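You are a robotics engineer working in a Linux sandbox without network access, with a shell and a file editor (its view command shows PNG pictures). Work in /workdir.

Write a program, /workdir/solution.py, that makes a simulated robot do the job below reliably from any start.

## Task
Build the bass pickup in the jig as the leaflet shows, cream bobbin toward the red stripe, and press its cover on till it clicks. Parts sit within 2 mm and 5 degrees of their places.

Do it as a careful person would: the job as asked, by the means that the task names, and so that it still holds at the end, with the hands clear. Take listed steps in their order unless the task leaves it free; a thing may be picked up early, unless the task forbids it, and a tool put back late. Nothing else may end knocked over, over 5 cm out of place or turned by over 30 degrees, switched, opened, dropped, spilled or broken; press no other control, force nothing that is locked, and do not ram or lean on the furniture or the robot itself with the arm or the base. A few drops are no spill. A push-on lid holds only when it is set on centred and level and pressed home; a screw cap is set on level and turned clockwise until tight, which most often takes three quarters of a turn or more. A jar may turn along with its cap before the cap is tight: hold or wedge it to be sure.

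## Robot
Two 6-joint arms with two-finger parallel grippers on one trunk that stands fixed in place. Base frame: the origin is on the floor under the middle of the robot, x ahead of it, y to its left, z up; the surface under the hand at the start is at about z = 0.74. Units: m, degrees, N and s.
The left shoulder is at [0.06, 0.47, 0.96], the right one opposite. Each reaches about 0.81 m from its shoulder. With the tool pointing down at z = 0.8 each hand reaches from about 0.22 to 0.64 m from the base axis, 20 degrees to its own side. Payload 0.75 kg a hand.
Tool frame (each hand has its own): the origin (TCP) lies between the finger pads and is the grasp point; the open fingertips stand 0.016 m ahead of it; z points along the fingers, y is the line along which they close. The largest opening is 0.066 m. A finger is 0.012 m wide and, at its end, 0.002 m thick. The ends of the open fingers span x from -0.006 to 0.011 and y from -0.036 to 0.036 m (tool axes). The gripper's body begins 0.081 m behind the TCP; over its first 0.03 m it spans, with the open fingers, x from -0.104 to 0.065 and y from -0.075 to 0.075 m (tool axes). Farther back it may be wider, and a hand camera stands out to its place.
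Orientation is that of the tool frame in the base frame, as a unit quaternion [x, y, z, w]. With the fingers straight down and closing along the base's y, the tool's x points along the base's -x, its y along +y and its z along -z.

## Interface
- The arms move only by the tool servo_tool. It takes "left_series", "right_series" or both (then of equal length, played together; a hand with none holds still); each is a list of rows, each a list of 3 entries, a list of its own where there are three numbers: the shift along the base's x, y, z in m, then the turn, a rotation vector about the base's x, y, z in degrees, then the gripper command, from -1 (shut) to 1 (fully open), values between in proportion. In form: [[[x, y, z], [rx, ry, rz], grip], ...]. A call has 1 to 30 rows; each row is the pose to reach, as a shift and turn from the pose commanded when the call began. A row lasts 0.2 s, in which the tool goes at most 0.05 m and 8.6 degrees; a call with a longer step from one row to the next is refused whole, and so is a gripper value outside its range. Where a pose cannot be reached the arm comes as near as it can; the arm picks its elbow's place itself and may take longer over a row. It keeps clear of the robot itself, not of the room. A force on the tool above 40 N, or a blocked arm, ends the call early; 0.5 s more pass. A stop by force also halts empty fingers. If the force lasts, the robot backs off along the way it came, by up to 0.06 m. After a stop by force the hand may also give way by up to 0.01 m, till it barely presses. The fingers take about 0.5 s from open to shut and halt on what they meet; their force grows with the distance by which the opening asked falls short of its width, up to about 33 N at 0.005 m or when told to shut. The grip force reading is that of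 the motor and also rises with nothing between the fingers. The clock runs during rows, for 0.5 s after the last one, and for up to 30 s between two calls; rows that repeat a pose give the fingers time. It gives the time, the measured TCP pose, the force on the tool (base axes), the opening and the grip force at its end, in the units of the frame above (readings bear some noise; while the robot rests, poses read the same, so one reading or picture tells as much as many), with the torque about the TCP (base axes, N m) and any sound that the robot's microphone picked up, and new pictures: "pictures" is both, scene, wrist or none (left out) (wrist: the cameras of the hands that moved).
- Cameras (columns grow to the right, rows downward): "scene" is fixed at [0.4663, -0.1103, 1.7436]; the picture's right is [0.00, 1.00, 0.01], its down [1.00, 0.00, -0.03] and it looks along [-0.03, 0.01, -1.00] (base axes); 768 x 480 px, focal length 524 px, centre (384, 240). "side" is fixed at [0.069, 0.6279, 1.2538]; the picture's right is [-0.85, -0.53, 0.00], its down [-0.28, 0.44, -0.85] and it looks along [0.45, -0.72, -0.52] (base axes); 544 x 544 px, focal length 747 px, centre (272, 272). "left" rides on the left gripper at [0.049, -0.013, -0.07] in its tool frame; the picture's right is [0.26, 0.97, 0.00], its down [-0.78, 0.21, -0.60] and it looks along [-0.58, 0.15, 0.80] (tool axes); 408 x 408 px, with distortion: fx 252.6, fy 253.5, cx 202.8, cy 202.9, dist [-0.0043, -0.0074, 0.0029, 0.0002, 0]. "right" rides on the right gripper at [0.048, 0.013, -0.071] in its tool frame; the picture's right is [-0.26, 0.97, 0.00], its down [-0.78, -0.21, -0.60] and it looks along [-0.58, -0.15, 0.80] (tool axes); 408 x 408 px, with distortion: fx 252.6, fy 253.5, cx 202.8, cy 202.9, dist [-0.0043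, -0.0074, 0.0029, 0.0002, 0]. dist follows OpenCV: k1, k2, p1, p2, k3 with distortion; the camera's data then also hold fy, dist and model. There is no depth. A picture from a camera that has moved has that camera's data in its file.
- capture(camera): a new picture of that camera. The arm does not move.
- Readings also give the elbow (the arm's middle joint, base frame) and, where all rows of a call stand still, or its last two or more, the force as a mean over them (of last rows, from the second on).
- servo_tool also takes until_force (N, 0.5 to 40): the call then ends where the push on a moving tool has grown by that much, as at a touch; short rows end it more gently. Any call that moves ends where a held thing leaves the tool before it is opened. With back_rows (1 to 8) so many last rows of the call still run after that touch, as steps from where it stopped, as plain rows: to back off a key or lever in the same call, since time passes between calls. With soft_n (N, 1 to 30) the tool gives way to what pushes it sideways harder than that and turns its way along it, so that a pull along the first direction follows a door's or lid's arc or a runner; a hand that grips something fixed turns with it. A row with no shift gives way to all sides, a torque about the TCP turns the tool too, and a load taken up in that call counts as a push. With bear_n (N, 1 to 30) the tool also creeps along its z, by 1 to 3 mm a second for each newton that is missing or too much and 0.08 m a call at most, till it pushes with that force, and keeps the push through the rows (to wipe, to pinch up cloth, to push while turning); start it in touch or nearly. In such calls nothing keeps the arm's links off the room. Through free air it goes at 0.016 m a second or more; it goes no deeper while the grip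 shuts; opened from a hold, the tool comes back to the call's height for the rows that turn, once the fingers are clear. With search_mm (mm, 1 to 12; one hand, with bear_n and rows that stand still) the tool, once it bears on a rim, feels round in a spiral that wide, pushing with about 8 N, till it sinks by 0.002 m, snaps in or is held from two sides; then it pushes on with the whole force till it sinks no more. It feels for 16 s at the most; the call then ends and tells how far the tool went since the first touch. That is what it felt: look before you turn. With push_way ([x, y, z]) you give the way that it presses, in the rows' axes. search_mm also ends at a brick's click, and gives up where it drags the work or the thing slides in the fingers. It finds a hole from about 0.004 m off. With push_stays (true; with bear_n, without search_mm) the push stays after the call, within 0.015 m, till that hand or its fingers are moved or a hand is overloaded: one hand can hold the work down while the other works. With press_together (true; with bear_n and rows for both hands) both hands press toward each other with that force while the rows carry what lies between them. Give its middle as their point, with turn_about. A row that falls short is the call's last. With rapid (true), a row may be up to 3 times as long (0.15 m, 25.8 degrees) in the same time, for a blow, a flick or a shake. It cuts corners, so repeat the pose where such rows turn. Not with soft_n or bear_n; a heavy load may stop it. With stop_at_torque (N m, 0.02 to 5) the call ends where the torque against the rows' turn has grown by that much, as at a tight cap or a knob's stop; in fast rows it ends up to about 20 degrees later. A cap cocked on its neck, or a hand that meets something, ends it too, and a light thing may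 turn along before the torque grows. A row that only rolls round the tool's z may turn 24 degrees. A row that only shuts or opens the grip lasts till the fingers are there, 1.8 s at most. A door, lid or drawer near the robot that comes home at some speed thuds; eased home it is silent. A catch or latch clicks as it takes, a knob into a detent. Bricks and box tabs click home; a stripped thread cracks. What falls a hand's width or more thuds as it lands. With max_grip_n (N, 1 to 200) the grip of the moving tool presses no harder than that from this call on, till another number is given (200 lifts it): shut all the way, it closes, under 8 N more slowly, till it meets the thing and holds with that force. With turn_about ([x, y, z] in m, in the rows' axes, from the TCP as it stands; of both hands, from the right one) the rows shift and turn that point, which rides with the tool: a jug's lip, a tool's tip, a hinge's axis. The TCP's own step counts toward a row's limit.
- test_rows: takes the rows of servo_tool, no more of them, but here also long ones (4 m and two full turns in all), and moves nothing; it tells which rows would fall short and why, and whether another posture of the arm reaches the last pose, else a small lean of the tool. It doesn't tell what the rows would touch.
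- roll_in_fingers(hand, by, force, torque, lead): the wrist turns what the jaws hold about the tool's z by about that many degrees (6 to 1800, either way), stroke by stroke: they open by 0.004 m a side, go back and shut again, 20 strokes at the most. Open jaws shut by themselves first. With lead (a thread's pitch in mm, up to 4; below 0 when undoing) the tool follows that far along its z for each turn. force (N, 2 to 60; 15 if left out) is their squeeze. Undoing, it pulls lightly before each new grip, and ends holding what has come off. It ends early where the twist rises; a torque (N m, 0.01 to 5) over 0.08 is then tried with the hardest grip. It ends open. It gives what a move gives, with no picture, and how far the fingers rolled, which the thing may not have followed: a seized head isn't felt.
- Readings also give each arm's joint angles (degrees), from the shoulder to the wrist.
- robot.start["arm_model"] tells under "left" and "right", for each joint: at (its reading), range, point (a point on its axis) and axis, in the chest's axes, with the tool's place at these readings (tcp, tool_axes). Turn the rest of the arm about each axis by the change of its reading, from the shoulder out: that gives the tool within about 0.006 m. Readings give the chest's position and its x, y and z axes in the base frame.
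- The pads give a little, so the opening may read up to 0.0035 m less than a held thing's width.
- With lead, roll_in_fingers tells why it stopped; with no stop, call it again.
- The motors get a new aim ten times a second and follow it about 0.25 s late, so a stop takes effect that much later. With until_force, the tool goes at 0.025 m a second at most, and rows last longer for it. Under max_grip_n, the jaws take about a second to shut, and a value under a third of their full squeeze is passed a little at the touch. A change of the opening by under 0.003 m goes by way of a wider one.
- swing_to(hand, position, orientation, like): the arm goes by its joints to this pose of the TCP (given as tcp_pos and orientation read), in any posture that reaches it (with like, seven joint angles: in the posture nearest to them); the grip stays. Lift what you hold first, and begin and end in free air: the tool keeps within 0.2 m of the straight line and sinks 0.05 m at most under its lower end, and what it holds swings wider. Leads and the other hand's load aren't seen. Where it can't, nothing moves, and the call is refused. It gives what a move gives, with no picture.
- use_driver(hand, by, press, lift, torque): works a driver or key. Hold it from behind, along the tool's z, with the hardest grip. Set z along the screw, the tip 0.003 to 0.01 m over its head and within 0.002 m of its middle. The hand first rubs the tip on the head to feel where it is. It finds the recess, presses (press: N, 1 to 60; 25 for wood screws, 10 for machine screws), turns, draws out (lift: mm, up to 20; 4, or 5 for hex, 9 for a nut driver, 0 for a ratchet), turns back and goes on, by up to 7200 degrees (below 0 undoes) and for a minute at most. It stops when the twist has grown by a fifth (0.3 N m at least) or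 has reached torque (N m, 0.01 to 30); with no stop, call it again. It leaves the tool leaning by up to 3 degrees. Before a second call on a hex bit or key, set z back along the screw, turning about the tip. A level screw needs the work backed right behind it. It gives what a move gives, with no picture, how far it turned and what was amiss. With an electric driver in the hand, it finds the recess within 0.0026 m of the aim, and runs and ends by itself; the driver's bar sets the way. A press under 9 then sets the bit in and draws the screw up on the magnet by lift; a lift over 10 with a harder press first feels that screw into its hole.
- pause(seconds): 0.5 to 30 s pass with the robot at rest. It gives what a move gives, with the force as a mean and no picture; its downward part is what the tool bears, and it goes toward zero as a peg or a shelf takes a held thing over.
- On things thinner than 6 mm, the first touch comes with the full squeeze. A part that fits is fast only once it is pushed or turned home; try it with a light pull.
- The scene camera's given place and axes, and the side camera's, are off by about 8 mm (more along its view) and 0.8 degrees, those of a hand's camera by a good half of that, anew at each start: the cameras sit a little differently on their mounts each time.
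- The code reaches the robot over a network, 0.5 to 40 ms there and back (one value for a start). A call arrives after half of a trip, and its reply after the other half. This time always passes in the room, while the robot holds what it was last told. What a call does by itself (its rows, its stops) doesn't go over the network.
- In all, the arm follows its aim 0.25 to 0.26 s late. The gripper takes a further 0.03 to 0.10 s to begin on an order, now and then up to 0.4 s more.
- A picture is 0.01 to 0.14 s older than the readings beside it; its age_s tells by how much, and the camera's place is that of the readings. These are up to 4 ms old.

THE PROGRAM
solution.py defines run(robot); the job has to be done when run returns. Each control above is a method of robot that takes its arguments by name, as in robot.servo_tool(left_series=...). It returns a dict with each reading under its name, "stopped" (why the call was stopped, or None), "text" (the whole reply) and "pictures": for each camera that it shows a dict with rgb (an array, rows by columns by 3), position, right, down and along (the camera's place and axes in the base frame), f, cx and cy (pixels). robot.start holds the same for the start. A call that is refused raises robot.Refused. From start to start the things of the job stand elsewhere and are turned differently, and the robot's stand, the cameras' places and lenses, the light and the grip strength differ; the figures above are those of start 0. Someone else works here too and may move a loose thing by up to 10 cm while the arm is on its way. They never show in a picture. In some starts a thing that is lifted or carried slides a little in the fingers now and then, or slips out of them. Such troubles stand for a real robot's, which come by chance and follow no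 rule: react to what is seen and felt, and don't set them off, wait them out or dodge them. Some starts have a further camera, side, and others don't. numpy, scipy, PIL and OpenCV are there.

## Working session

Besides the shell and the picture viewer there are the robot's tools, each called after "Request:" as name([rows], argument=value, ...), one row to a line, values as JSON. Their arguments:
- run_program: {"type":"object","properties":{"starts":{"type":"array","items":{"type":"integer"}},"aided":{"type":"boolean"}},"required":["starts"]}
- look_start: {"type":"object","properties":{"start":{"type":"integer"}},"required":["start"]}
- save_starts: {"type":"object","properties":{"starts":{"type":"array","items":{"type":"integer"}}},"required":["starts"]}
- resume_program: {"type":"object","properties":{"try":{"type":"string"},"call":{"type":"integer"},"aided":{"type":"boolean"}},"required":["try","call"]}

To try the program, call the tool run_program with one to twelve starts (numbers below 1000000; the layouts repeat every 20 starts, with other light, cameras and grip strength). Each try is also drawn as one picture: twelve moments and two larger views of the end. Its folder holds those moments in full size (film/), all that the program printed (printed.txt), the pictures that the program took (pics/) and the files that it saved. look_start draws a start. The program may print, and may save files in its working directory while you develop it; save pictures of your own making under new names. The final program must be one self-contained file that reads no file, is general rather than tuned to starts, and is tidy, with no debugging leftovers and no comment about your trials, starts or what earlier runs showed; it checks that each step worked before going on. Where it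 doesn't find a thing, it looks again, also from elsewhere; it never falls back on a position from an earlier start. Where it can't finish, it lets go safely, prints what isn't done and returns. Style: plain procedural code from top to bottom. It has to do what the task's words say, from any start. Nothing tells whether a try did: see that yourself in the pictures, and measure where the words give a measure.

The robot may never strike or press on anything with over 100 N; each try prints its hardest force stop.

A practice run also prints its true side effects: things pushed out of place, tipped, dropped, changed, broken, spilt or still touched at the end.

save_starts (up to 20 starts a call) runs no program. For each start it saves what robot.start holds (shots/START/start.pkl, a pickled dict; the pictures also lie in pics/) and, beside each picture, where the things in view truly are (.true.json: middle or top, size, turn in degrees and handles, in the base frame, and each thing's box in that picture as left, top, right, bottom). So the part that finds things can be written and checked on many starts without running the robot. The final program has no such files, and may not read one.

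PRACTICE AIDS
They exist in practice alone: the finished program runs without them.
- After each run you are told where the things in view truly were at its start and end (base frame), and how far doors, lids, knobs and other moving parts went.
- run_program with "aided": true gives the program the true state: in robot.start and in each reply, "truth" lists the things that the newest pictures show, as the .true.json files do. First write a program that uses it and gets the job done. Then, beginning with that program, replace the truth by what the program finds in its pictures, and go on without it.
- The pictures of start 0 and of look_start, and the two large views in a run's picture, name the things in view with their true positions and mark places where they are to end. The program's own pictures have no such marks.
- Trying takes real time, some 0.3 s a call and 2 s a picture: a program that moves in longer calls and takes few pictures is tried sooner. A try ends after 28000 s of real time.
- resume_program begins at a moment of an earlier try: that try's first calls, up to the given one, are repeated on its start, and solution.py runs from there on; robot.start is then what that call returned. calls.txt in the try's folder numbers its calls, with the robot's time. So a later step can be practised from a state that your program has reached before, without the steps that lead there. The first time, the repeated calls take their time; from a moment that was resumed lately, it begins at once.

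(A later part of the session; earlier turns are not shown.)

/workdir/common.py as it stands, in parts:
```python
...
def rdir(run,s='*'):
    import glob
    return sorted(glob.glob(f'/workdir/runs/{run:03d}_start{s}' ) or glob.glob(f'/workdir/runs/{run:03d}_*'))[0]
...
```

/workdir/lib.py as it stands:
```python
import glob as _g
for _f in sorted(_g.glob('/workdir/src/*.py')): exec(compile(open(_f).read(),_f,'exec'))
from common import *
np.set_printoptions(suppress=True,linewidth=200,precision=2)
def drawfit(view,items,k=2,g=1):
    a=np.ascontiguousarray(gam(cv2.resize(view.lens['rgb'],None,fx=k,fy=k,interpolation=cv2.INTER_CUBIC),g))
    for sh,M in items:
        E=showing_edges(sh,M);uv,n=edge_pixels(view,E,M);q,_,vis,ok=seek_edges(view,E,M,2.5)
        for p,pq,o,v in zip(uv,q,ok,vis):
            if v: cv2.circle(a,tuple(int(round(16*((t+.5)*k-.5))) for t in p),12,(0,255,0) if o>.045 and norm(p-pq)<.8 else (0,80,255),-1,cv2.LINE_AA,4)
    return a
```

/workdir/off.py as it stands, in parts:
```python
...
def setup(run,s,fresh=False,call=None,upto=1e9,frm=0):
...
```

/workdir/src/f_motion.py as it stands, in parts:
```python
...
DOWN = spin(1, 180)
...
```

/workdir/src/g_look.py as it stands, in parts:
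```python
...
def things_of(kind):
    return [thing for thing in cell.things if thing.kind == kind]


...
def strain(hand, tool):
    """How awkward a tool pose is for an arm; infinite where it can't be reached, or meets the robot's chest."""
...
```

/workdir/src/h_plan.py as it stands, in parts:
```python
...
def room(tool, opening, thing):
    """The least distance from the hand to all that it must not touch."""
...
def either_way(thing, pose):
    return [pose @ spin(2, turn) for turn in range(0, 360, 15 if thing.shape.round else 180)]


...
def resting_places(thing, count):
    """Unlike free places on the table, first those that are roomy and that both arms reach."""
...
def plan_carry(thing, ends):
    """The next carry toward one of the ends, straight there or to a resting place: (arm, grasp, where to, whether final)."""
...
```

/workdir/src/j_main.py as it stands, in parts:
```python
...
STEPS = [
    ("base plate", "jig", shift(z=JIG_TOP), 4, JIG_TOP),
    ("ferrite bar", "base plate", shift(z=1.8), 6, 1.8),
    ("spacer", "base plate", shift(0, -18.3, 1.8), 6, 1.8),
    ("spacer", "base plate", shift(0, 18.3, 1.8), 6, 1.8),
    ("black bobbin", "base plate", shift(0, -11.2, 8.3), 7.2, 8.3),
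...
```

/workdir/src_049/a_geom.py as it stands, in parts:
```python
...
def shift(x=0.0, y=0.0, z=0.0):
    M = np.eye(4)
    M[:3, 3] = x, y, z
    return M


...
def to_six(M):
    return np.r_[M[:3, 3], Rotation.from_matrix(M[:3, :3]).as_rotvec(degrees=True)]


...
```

```bash
cd /workdir && grep -B60 -m1 "test stop 5" runs/052_start173/log.txt | grep "plan\|MARK\|gripped\|fresh" | tail -4 | cut -c1-170; cat > t86.py <<'E'
from off import *
import glob,collections
c=max(c for c in (int(f.split('state')[-1][:-4]) for f in glob.glob(rdir(52,173)+'/state*')) if c<493)
setup(52,173,call=c,upto=0)
t=things_of('cream bobbin')[0];base=things_of('base plate')[0]
arm,g,end,fin=plan_carry(t,either_way(t,base.pose@STEPS[5][2]));print(arm.hand,to_six(g.pose@DOWN).round())
t.pose=shift(z=15)@end;t.state='held'
for n in (30,60,120):
    P=[e for p in resting_places(t,n) for e in either_way(t,p)]
    print(n,collections.Counter((strain(arm.hand,p@g.pose)<np.inf,bool(room(p@g.pose,31,t)>1)) for p in P))
print([tuple(int(v) for v in to_six(p)[[0,1,5]]) for p in resting_places(t,30)])
E
python t86.py
```

```text
[467 t622] MARK cream bobbin
[467 t622] plan cream bobbin 5.1 left [32.  0. 23.  0. 34.  0.] [467. -87. 766.  -0.  -0.  90.] True
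[475 t634] gripped 20.299999999999997 24.8 [ 0.03  0.77 -0.99  0.05  0.03 -0.04]
[478 t636] #160 fresh cream bobbin 138/138 [ 1.1   0.   -1.87 -0.04 -3.83 -0.37]
left [32.  0. 23.  0. 34.  0.]
30 Counter({(False, True): 42, (np.True_, True): 16, (False, False): 2})
60 Counter({(False, True): 89, (np.True_, True): 27, (False, False): 3, (np.True_, False): 1})
120 Counter({(False, True): 170, (np.True_, True): 51, (False, False): 18, (np.True_, False): 1})
[(330, -40, 89), (340, -30, 119), (330, -70, 89), (350, -30, 149), (350, -60, 119), (360, -40, 0), (340, -20, 60), (360, -60, 149), (310, -20, 89), (360, -30, 89), (340, -70, 60), (360, -70, 29), (360, -70, 0), (340, -100, 89), (360, -90, 119), (370, -40, 119), (360, -90, 60), (360, -80, 89), (360, -90, 149), (380, -100, 89), (380, -70, 119), (360, -100, 29), (310, -90, 89), (360, -120, 89), (360, -100, 0), (320, -120, 89), (360, -120, 119), (360, -120, 60), (350, 20, 0), (400, -80, 89)]
```

```bash
cd /workdir && wc -l src/*.py && cat src/j_main.py
```

```text
   71 src/a_geom.py
   40 src/b_arm.py
  181 src/c_shapes.py
  141 src/d_vision.py
  154 src/e_survey.py
  288 src/f_motion.py
  244 src/g_look.py
  166 src/h_plan.py
  337 src/i_handle.py
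  176 src/j_main.py
 1798 total
# ---------------------------------------------------------------- the job

# Each step: the part, what it goes on, its place there, the height of that place's rim, how low the fingers may go.
# The jig's red stripe lies toward +y.
STEPS = [
    ("base plate", "jig", shift(z=JIG_TOP), 4, JIG_TOP),
    ("ferrite bar", "base plate", shift(z=1.8), 6, 1.8),
    ("spacer", "base plate", shift(0, -18.3, 1.8), 6, 1.8),
    ("spacer", "base plate", shift(0, 18.3, 1.8), 6, 1.8),
    ("black bobbin", "base plate", shift(0, -11.2, 8.3), 7.2, 8.3),
    ("cream bobbin", "base plate", shift(0, 11.2, 8.3), 7.2, 20.8),
    *[("silver pole", "black bobbin", shift(POLE_PITCH * i, 0, -6.5), 19, 17.5) for i in range(-2, 3)],
    *[("gold pole", "cream bobbin", shift(POLE_PITCH * i, 0, -6.5), 19, 17.5) for i in range(-2, 3)],
    ("cover", "base plate", shift(z=1.8), 18.5, 16),
]


def rise_clear(arm):
    if tip_of(arm.tool)[2] < TABLE + 65:
        glide(arm, [raised(arm.tool, TABLE + 70)], 8)


def free_hands():
    """Puts what a hand still holds on a free place, or else lets go of it. Tells whether all went to a known place."""
    known = True
    for arm in cell.arms.values():
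        if arm.held and arm.width > 1.5:
            arm.span = arm.width + 1
            places = [end for place in resting_places(arm.held, 30) for end in either_way(arm.held, place)]
            grasp = SimpleNamespace(pose=inv(arm.hold), opening=arm.span + LEEWAY)
            place = best_carry(arm.held, [(0, arm, grasp)], places)[3]
            if place is not None:
                rise_clear(arm)
                set_down(arm, place)
        if arm.held:
            let_go(arm)
            known = False
        rise_clear(arm)
    return known


def choose(kind, base):
    """The loose thing of a kind to take next: a sure one that a hand can get at, and near the base.

    A doubtful one gets a closer look first.
    """
    while True:
        loose = sorted((thing for thing in things_of(kind) if thing.state == "loose"),
                       key=lambda thing: norm(gap(thing.pose, base.pose)[:2]) if thing.sure else 2000 - thing.score)
        thing = next((thing for thing in loose if not thing.sure or pickups(thing, thing.pose)), None)
        if thing is None:
            if loose and cell.troubles > 1:
                cell.misses.append((loose[0].shape, loose[0].pose[:3, 3]))
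                drag_clear(loose[0])
            raise Lost(f"no hand can get at the {kind}" if loose else f"no loose {kind} is in sight")
        if thing.sure:
            return thing
        look_closer(thing)


def stood_up(thing):
    """Poses at free places from which a lying thing, when let go, settles upright."""
    length, width, height = thing.shape.size
    if "pole" in thing.kind:
        return [place @ flat(0, 0, length / 2, yaw) @ spin(1, pitch) @ shift(z=-height / 2)
                for place in resting_places(thing, 4) for yaw in range(0, 360, 15) for pitch in (80, -80)]
    tipped = shift(0, -height / 2, 2) @ spin(0, -np.degrees(np.arctan(width / height)) - 13) @ shift(y=-width / 2)
    return [end @ tipped for place in resting_places(thing, 40) for end in either_way(thing, place)]


def fetch(kind, base, place):
    """Picks up a loose thing so that it can go into its place, passing it by the table if need be: (arm, its place)."""
    thing = choose(kind, base)
    for _ in range(5):
        dbg_mark(kind)  #DBG
        upright = not is_lying(thing)
        arm, grasp, end, final = plan_carry(thing, either_way(thing, base.pose @ place) if upright else stood_up(thing))
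        pick(arm, thing, grasp)
        if final and upright:
            return arm, inv(base.pose) @ end
        set_down(arm, end)
        if final:
            thing.shape, thing.pose = SHAPES[kind], levelled(thing.pose @ shift(z=0.75 * thing.shape.size[2]), TABLE)
    raise Trouble(f"the {kind} can't be brought to the jig")


def sits_right(thing, aside, above):
    if thing.kind == "cover":
        return cell.clicked
    return aside < 2 and -4.5 < above < (2.3 if thing.shape.size[1] > 20 else 3.3)


def try_step(kind, base_kind, place, rim, floor):
    """Puts one part in and makes sure that it sits right, in doubt by a second look from another side."""
    base = things_of(base_kind)[0]
    arm, end = fetch(kind, base, place)
    thing, cell.clicked = arm.held, False
    insert(arm, base, end, rim, floor)
    let_go(arm)
    aside, above = inspect(arm, thing, base, place)
    dbg_print("result", aside, above, cell.clicked)  #DBG
    if "bobbin" in kind and aside < 2 and above > 1.8:
        arm = press(thing, 14, 0.8)
        aside, above = inspect(arm, thing, base, place)
    for bear in (1.5, 2.5, 3.2):
        if kind == "cover" and aside < 3 and not cell.clicked:
            arm = press(thing, 42, bear)
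            aside, above = inspect(arm, thing, base, place)
    if not sits_right(thing, aside, above):
        aside, above = inspect(arm, thing, base, place, (35, -35, 15, -15))
        dbg_print("result", aside, above, cell.clicked)  #DBG
    if aside == np.inf and not sits_right(thing, aside, above):
        raise Lost(f"the {kind} doesn't show in its place")
    if not sits_right(thing, aside, above):
        raise Trouble(f"the {kind} doesn't sit right")
    thing.pose, thing.state = base.pose @ place @ levelled(inv(base.pose @ place) @ thing.pose, 0), "built"
    cell.built.append(thing)


def do_step(step):
    """Tries a step till it's done. After trouble, frees the hands and, if need be, looks for the part anew."""
    kind, lost = step[0], False
    for cell.troubles in range(16):
        try:
            if not free_hands() or lost:
                survey([overviews()], ("rack", kind), anywhere=True)
            return try_step(*step)
        except Trouble as trouble:
            print(f"Trying again: {trouble}.")
            dbg_print("TROUBLE", trouble)  #DBG
            lost = isinstance(trouble, Lost) or cell.troubles % 3 == 2
    raise Trouble(f"the {kind} couldn't be put in")


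def get_bearings():
    """Calibrates the arms and finds the things, looking again if that fails."""
    for cell.troubles in range(3):
        try:
            cell.things = []
            views = calibrate()
            spot_surroundings(views)
            return survey([views], COUNTS)
        except Trouble as trouble:
            print(f"Looking again: {trouble}.")
            dbg_print("TROUBLE", trouble)  #DBG
    raise Trouble("the work place couldn't be made out")


def withdraw():
    """Empties the hands and takes them clear of the work."""
    for _ in range(3):
        try:
            free_hands()
            for arm in cell.arms.values():
                park(arm)
            return
        except Trouble as trouble:
            print(f"While withdrawing: {trouble}.")


def run(robot):
    vars(cell).update(robot=robot, arms={hand: make_arm(hand) for hand in ("left", "right")},
                      things=[], built=[], misses=[], troubles=0, clicked=False, chance=np.random.default_rng(0),
                      ground=MAP[..., 0] < 640, sides=(-450, 300), leaflet=flat(650, 0, TABLE))
    note_reply(robot.start)
    for arm in cell.arms.values():
        lose_step(arm)
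    try:
        get_bearings()
        for step in STEPS:
            if dbg_skip(step): continue  #DBG
            do_step(step)
        print("The pickup is built, and its cover has clicked on.")
    except Trouble as trouble:
        print(f"Giving up: {trouble}. Not done:", ", ".join(step[0] for step in STEPS[len(cell.built):]))
    withdraw()
```

```bash
cd /workdir && cat src/i_handle.py && cat ed.py x_trouble.py
```

```text
# ---------------------------------------------------------------- measuring from close by

RESTING = (3, 3, 0.3, 0.15, 0.15, 3)


def levelled(pose, height):
    return flat(*pose[:2, 3], height, yaw_of(pose))


def fit_rings(view, guess, offsets):
    """Fits the face and the chamfer of a pole's top, either of which may show."""
    matches = [fit(view, POLE_RINGS, guess @ shift(x, y), (1, 1, 0.1, 0.01, 0.01, 0.01), (2, 1.5, 1.5)) for x, y in offsets]
    return max(matches, key=lambda match: np.trace(inv(match.spread[:2, :2])))


def locate(view, thing):
    """Measures a loose thing near where it's thought to be. It can't be farther away than what it lies on."""
    shape = thing.shape
    if shape.round:
        best = fit(view, shape, sweep(view, shape, inv(view.pose) @ thing.pose, 10), (4, 4, 0.1, 0.01, 0.01, 0.01), (6, 6))
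        best.pose = fit_rings(view, best.pose, [(x, y) for x in (-0.6, 0, 0.6) for y in (-0.6, 0, 0.6)]).pose
        best.share += 0.15
    else:
        best = seek_part(view, thing, shape)
        if best.share < 0.75 and not is_lying(thing) and shape is not SHAPES_IN_JIG[thing.kind]:
            best = max(best, seek_part(view, thing, SHAPES_IN_JIG[thing.kind]), key=lambda match: match.share)
    dbg_fit("locate " + thing.kind, view, [(shape, best.pose)], best, to_six(inv(thing.pose) @ view.pose @ best.pose))  #DBG
    if best.share < 0.48:
        cell.misses.append((shape, thing.pose[:3, 3]))
        raise Lost(f"the {thing.kind} isn't where it was")
    thing.pose = view.pose @ best.pose
    sunk = TABLE + np.median(heights_at(underside(thing, thing.pose), supports())) - thing.pose[2, 3]
    if sunk > 3:
        sight = view.pose[:3, 3] - thing.pose[:3, 3]
        thing.pose = shift(*sight / sight[2] * sunk) @ thing.pose


def seek_part(view, thing, shape):
    """The best fit of a loose part near its last pose: resting on what is known, else on the rack or tilted freely."""
    matches = []

    def consider(pose, handicap, *options):
        matches.append(fit(view, shape, inv(view.pose) @ pose, *options))
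        matches[-1].share -= handicap

    def swept(pose):
        return view.pose @ sweep(view, shape, inv(view.pose) @ pose, 12, np.linspace(-6, 6, 5))

    consider(swept(levelled(thing.pose, TABLE + RAIL_TOP)), 0.02, RESTING)
    for i, (x, y) in enumerate(((0, 0), (0, 0), (8, 0), (-8, 0), (0, 8), (0, -8))):
        pose = swept(resting(thing, thing.pose @ shift(x, y)) if i else thing.pose)
        consider(pose, 0.12, (4, 4, 4, 8 if shape.size[1] > 20 else 0.2, 8, 4), (10, 8, 5, 3, 2.5))
        consider(resting(thing, pose), 0, RESTING)
        if matches[-1].share > 0.75:
            break
    spans_rack = thing.kind in ("spacer", "ferrite bar", "base plate")
    return max(matches if spans_rack else matches[1:], key=lambda match: match.share)


def showing_part(view, thing, covers, frame):
    """The edges of a thing that the other things don't cover, in some frame."""
    rest = behind(view, [apply(inv(view.pose), hull_of(other)) for other in covers], 1)
    edges, M = SHAPES_IN_JIG[thing.kind].edges, inv(frame) @ thing.pose
    edges = edges[in_sight(rest, pixels(view, apply(inv(view.pose) @ thing.pose, edges[:, :3])))]
    return np.c_[apply(M, edges[:, :3]), edges[:, 3:6] @ M[:3, :3].T, edges[:, 6:]]


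def track(view, *covers):
    """Sets the jig, and then each part in it, to where this view shows them."""
    stack = things_of("jig") + cell.built
    layers = [(thing, stack[i + 1:] + list(covers)) for i, thing in enumerate(stack) if not thing.shape.round]
    jig = stack[0].pose
    whole = make_shape((0, 0, 0), [showing_part(view, thing, above, jig) for thing, above in layers], [])
    guess = inv(view.pose) @ levelled(jig, TABLE)
    starts = guess, sweep(view, whole, guess, 3)
    match = max((fit(view, whole, start, RESTING, (4, 3, 2, 2)) for start in starts), key=merit)
    dbg_fit("track", view, [(whole, match.pose)], match, to_six(inv(guess) @ match.pose))  #DBG
    if match.found < 15 or match.share < 0.4:
        return
    for thing in stack:
        thing.pose = view.pose @ match.pose @ inv(jig) @ thing.pose
    for thing, above in layers[1:]:
        own = make_shape((0, 0, 0), [showing_part(view, thing, above, thing.pose)], [])
        if len(own.edges) > 30:
            match = fit(view, own, inv(view.pose) @ thing.pose, (0.15, 0.15, 0.01, 0.01, 0.01, 0.15), (2.5, 2))
            dbg_print("   own", thing.kind, match.found, match.seen, to_six(inv(thing.pose) @ view.pose @ match.pose)[[0, 1, 5]])  #DBG
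            thing.pose = view.pose @ match.pose


def measure_hold(view):
    """Measures how a thing sits in the fingers just after the pick. A rolled grasp may have squared it to the pads."""
    arm, shape = view.arm, view.arm.held.shape
    guess = inv(arm.mount) @ arm.hold
    if shape.round:
        between_pads = inv(arm.hold)[:2, 0]
        match = fit_rings(view, guess, np.outer(np.linspace(-1.5, 1.5, 7), between_pads / norm(between_pads)))
    else:
        middle = shift(z=shape.size[2] / 2)
        squared = guess @ middle @ spin(0, np.degrees(np.arctan(arm.hold[1, 2] / arm.hold[1, 1]))) @ inv(middle)
        doubt = (1, 0.7, 1, 3, 3, 1) if shape.size[1] > 20 else (0.3, 0.5, 0.1, 0.1, 0.05, 1)
        match = max((fit(view, shape, start, doubt, (8, 5, 3, 2.5, 2)) for start in (guess, squared)), key=merit)
        if match.share < 0.7:
            match = max(match, fit(view, SHAPES_IN_JIG[arm.held.kind], guess, doubt), key=lambda match: match.share)
    dbg_fit("fresh " + arm.held.kind, view, [(shape, match.pose)], match, to_six(inv(guess) @ match.pose))  #DBG
    arm.hold = arm.mount @ match.pose


def measure_slide(view):
    """Measures how far the held thing has slid or pivoted in the fingers' plane since it was last measured.

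    A narrow strip shows its depth only faintly, and only one end, so small slides of it aren't believed.
    """
    arm, thing = view.arm, view.arm.held
    guess, shape = inv(arm.mount) @ arm.hold, POLE_RINGS if thing.shape.round else SHAPES_IN_JIG[thing.kind]
    narrow = shape.size[1] < 20 and not thing.shape.round
    if thing.shape.round:
        doubt, reaches = (0.3, 0.3, 3, 0.01, 0.01, 0.01), (2, 1.5, 1.5)
        starts = [(x, y, z, 0, 0, 0) for x in (0, -0.7, 0.7) for y in (0, -0.7, 0.7) for z in (0, -4, -8)]
    else:
        doubt, reaches = (0.05, 0.02, 2, 0.1, 3, 0.02) if narrow else (2, 0.3, 2, 1, 3, 0.3), (5, 3, 2.5, 2)
        starts = [(0, 0, z, 0, pitch, 0) for z, pitch in ((0, 0), (-5, 0), (0, 5), (0, -5))]
        starts += [(x, 0, 0, 0, 0, 0) for x in (3, -3) if not narrow]
    match = max((fit(view, shape, guess, doubt, reaches, start) for start in starts),
                key=lambda match: match.merit - 0.006 * norm(match.off))
    dbg_print("   slide", match.off)  #DBG
    if narrow and match.off[2] > -2.3:
        match = fit(view, shape, guess, (0.05, 0.5, 0.05, *doubt[3:]), reaches[1:], match.off * (1, 1, 0, 1, 1, 1))
    dbg_fit("hold " + thing.kind, view, [(shape, match.pose)], match, match.off)  #DBG
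    arm.hold = arm.mount @ match.pose
    thing.pose = arm.tool @ arm.hold


def overlook(arm, point, leans, turns):
    """A view with the open fingertips at a point, by the first of these turns and leans that the hand can take."""
    arm.opening, yaw = WIDE, yaw_of(arm.tool @ spin(2, 90)) - 90
    tools = [flat(*point, yaw + turn) @ spin(1, lean) @ DOWN @ shift(*-TIP) for turn in turns for lean in leans]
    tools = [tool for tool in tools if strain(arm.hand, tool) < np.inf and room(tool, WIDE, None) > 5]
    glide(arm, tools[:1] or [arm.tool], 15)
    return hand_view(arm)


def inspect(arm, thing, base, place, turns=(0,)):
    """Measures a part that should be in its place on a base.

    Gives how far off its corners are, sideways and upward; both are infinite if it doesn't show there.
    """
    leans = (0, 8, 15, 38) if thing.shape.round else (24, 30, 17, 36, 10, 0)
    view = overlook(arm, apply(base.pose @ place, (0, 0, thing.shape.size[2] + 25)), leans, turns)
    thing.pose = base.pose @ place
    track(view, thing)
    guess, shape = inv(view.pose) @ base.pose @ place, SHAPES_IN_JIG[thing.kind]
    if shape.round:
        match = fit(view, shape, guess, (0.4, 0.4, 2, 0.01, 0.01, 0.01), (5, 3, 2))
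    else:
        doubt = (2, 2, 2, 1.5 if shape.size[1] > 20 else 0.1, 1.5, 2)
        match = max((fit(view, shape, start, doubt) for start in (
            guess, sweep(view, shape, guess @ shift(z=3), 6, np.linspace(-6, 6, 7)))), key=merit)
    dbg_fit("seated " + thing.kind, view, [(shape, match.pose)], match, to_six(inv(guess) @ match.pose))  #DBG
    if match.share < 0.4:
        return np.inf, np.inf
    thing.pose = view.pose @ match.pose
    corners = box_corners(0, 0, *shape.size)
    off = apply(inv(guess) @ match.pose, corners) - corners
    return norm(off[:, :2], axis=1).max(), off[:, 2].max()


# ---------------------------------------------------------------- picking and placing

SQUEEZE = 25.0


def holds(arm):
    return -1.9 < arm.width + 1 - arm.span < 1 + 0.17 * arm.span


def check_grip(arm):
    if not holds(arm):
        raise Lost(f"the {arm.held.kind} isn't between the fingers")


def pick(arm, thing, grasp):
    arm.opening = WIDE
    travel(arm, shift(z=LOOK_HEIGHT) @ thing.pose @ grasp.pose)
    locate(hand_view(arm), thing)
    goal, arm.opening = thing.pose @ grasp.pose, grasp.opening
    glide(arm, [drawn_back(goal, grasp.depth + 7)], 10)
    settle(arm, drawn_back(goal, grasp.depth), (grasp.opening - grasp.span) / 6, (-1, 8))
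    glide(arm, [drawn_back(goal, 4)], 4)
    if thing.kind == "base plate":
        lower(arm, shift(z=-1.5) @ goal, 0.4)
        ease_off(arm)
    else:
        settle(arm, goal, 0.5 if thing.shape.round else 0.8, (-1.3, 1.0) if thing.shape.grip_height > 1 else (-0.3, 1.8))
    if height_over(arm, goal) > 4.5:
        cell.misses.append((thing.shape, thing.pose[:3, 3]))
        raise Lost(f"something is in the way of the {thing.kind}")
    set_opening(arm, 0, max_grip_n=SQUEEZE)
    arm.held, arm.hold, arm.span, thing.state = thing, inv(arm.tool) @ thing.pose, grasp.span, "held"
    dbg_print("gripped", arm.width, cell.reply[arm.hand + "_grasp_force"], to_six(grasp.pose @ arm.hold))  #DBG
    arm.hold[1, 3] = inv(grasp.pose)[1, 3]
    if not holds(arm):
        felt = min(shapes_of(thing.kind), key=lambda shape: abs(arm.width + 1 - shape.size[1]) - (shape is thing.shape))
        thing.shape, thing.sure = (felt, True) if arm.width > 1.5 else (thing.shape, False)
        let_go(arm)
        raise Trouble(f"the fingers didn't close on the {thing.kind} as they should")
    glide(arm, [shift(z=15) @ arm.tool], 5)
    if not is_lying(thing):
        view = hand_view(arm)
        check_grip(arm)
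        measure_hold(view)


def let_go(arm):
    thing = arm.held
    thing.pose, thing.state, arm.held = arm.tool @ arm.hold, "loose", None
    ease_off(arm)
    set_opening(arm, max(arm.span, arm.width) + LEEWAY)
    glide(arm, [drawn_back(arm.tool, 25)], 5)


def set_down(arm, place):
    goal = place @ inv(arm.hold)
    travel(arm, shift(z=25) @ goal)
    check_grip(arm)
    glide(arm, [shift(z=6) @ goal], 6)
    lower(arm, shift(z=-2) @ goal, 0.1)
    let_go(arm)


def aim(arm, base, place):
    """Looks at the held thing and the jig together. Gives the tool pose that puts it into its place on a base."""
    view = hand_view(arm)
    check_grip(arm)
    measure_slide(view)
    track(view, arm.held)
    return base.pose @ place @ inv(arm.hold)


def insert(arm, base, place, rim, floor):
    """Lowers the held thing into its place on a base, trying again if it catches.

    It meets the rim of its place that far up. The fingers can go down to the floor, a height over the base.
    The wrist swings the second bobbin a little outward till it's past the top of the first.
    A pole tilts in the fingers when it catches, so it isn't rubbed in, and is given up sooner.
    """
    thing, crowded = arm.held, arm.held.kind == "cream bobbin"
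    travel(arm, shift(z=rim + 22) @ base.pose @ place @ inv(arm.hold))
    goal = aim(arm, base, place)
    swing = -0.75 * np.sign(base.pose[:3, 1] @ goal[:3, 1]) * crowded
    outward = shift(z=-HAND) @ spin(0, swing) @ shift(z=HAND)
    glide(arm, [shift(z=rim + 8 + 2 * crowded) @ goal @ outward], 6)
    for peck, along in enumerate((0, 0) if thing.shape.round else (0, 0, 1.5, -1.5)):
        settle(arm, shift(z=rim) @ goal @ outward, 1.0, (1, 3.6) if crowded else (2, 6))
        goal = aim(arm, base, shift(along) @ place)
        spare = max(floor - apply(inv(base.pose) @ goal, finger_points(arm.width))[:, 2].min(), 0.5)
        settle(arm, shift(z=rim) @ goal, 0.35 if thing.shape.size[1] < 20 else 0.45, (1 - 0.4 * crowded, 4),
               thing.shape.size[0] / 2, 25)
        left = lower(arm, shift(z=spare) @ goal, 0.3)
        if 1.2 < left < rim + 3 - spare and not thing.shape.round:
            dbg_print("wiggle", round(left, 1), tip_error(arm, goal))  #DBG
            wiggle(arm, base.pose)
            left = lower(arm, shift(z=spare) @ goal, 0.45)
        dbg_print("peck", round(rim, 1), round(spare, 1), round(left, 1), tip_error(arm, goal))  #DBG
        if (left < min(1.2 * (peck + 1), 3.6) and norm(tip_error(arm, goal)[:2]) < 2.8) or cell.clicked:
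            return
        glide(arm, [shift(z=max(rim + 3 - spare - left, 4)) @ arm.tool], 4)
    raise Trouble(f"the {thing.kind} doesn't go into its place")


def bear_on(thing, stances, opening, bear):
    """Bears down on a thing with both fingertips, this far apart. Gives the arm that does, and its goal.

    Each stance to choose from has a cost, a shift from the middle of the thing's top, and a turn.
    """
    top = thing.pose @ shift(z=thing.shape.solids[0][4] - thing.shape.grip_height)
    goals = [(cost + abs(lean) / 3, shift(*aside) @ top @ make_grasp(thing, turn, lean).pose)
             for cost, aside, turn in stances for lean in (0, 5, -5, 10, -10, 20, -20, 30, -30, 40, -40)]
    ways = [(cost + strain(hand, goal), arm, goal) for cost, goal in goals if room(goal, opening, thing) > 1.5
            for hand, arm in cell.arms.items()]
    cost, arm, goal = min(ways, key=lambda way: way[0], default=(np.inf, None, None))
    if cost == np.inf:
        raise Lost(f"no hand can press on the {thing.kind}")
    arm.opening = opening
    travel(arm, shift(z=25) @ goal)
    glide(arm, [shift(z=10) @ goal], 5)
    settle(arm, goal, 0.6, (1.5, 6))
    lower(arm, shift(z=-20) @ goal, bear)
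    dbg_print("pressed", height_over(arm, goal), to_six(inv(thing.pose) @ goal @ shift(*TIP) @ DOWN))  #DBG
    return arm, goal


def lift_off(arm):
    ease_off(arm)
    glide(arm, [shift(z=25) @ arm.tool], 5)


def press(thing, opening, bear):
    """Presses a part home. Gives the arm that did."""
    arm, _ = bear_on(thing, [(0, (0, 0), turn) for turn in (0, 180)], opening, bear)
    lift_off(arm)
    return arm


def drag_clear(thing):
    """Drags a thing that no grasp can get at toward more room and into reach, best from just behind its middle."""
    ways = np.array([spin(2, turn)[:2, 0] for turn in range(0, 360, 20)])
    spots = thing.pose[:2, 3] + 30 * ways
    nearest = np.min([norm(spots - shoulder(hand)[:2], axis=1) for hand in SIDE], 0)
    way = ways[np.argmax(np.minimum(free_room(thing, spots, yaw_of(thing.pose)), 20) - np.maximum(nearest - 600, 0) / 2)]
    stances = [(30 * abs(share) - 3 * back, share * thing.shape.size[0] * thing.pose[:2, 0] - back * way, turn)
               for turn in range(0, 360, 30) for share in (0, -0.35, 0.35) for back in (7, 5, 0)]
    arm, goal = bear_on(thing, stances, 1, 0.3)
    for distance in range(3, 31, 3):
        steer(arm, shift(*distance * way, height_over(arm, goal)) @ goal, 0.3)
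    lift_off(arm)


def supports():
    return [thing for thing in cell.things if thing.state in ("fixed", "built") or thing.kind == "rack"]


def underside(thing, pose):
    length, width, _ = thing.shape.size
    return apply(pose, [(x * length, y * width, 0) for x in np.linspace(-0.5, 0.5, 35) for y in np.linspace(-0.5, 0.5, 13)])


def resting(thing, pose):
    """The pose in which a thing would rest at this place, on whatever is under it."""
    for _ in range(2):
        points = underside(thing, pose)
        plane = np.c_[points[:, :2] - pose[:2, 3], np.ones(len(points))]
        a, b, z = linprog((0, 0, 1), -plane, -heights_at(points, supports(), -0.8), bounds=[(-0.7, 0.7)] * 2 + [(0, None)]).x
        tilt = np.degrees(np.arctan(np.hypot(a, b))) * np.array([b, -a]) / (np.hypot(a, b) + 1e-9)
        pose = moved(levelled(pose, TABLE + z), (0, 0, 0, *tilt, 0))
    return pose


import re
def sub(p,*pairs):
    p='/workdir/src/'+p+'.py' if '.' not in p else p
    s=open(p).read()
    for a,b in zip(pairs[::2],pairs[1::2]):
        assert s.count(a)==1,(p,a,s.count(a));s=s.replace(a,b)
    open(p,'w').write(s)
def fn(p,text):
    """replace top-level functions by name (each def in text), else append"""
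    p='/workdir/src/'+p+'.py' if '.' not in p else p
    s=open(p).read();last=None
    for part in re.split(r'\n\n\n(?=def )',text.strip('\n')):
        name=re.match(r'def (\w+)',part).group(1);m=re.search(r'^def '+name+r'\(.*?(?=\n\n\n|\n?\Z)',s,re.S|re.M)
        if m: s=s[:m.start()]+part+s[m.end():];last=m.start()+len(part)
        elif last: s=s[:last]+'\n\n\n'+part+s[last:];last+=3+len(part)
        else: s=s.rstrip('\n')+'\n\n\n'+part+'\n\n\n'
    open(p,'w').write(s)
def rm(p,*names):
    p='/workdir/src/'+p+'.py';s=open(p).read()
    for name in names:
        s,n=re.subn(r'^def '+name+r'\(.*?(\n\n\n|\Z)','',s,1,re.S|re.M);assert n,name
    open(p,'w').write(s)
_steer = steer
_T = SimpleNamespace(rng=None)
def steer(arm, goal, bear=None):
    _T.rng = _T.rng or np.random.default_rng(int(abs(arm.offsets.sum()) * 1e6))
    _steer(arm, goal, bear)
    k = len(cell.built)
    if cell.troubles == 0 and _T.rng.random() < (1 / 200 if 6 <= k < 16 else 1 / 30 if arm.held else 1 / 120):
        lose_step(arm)
        raise Trouble(f'test stop {k} {bool(arm.held)} z{tip_of(arm.tool)[2] - TABLE:.0f}')
```

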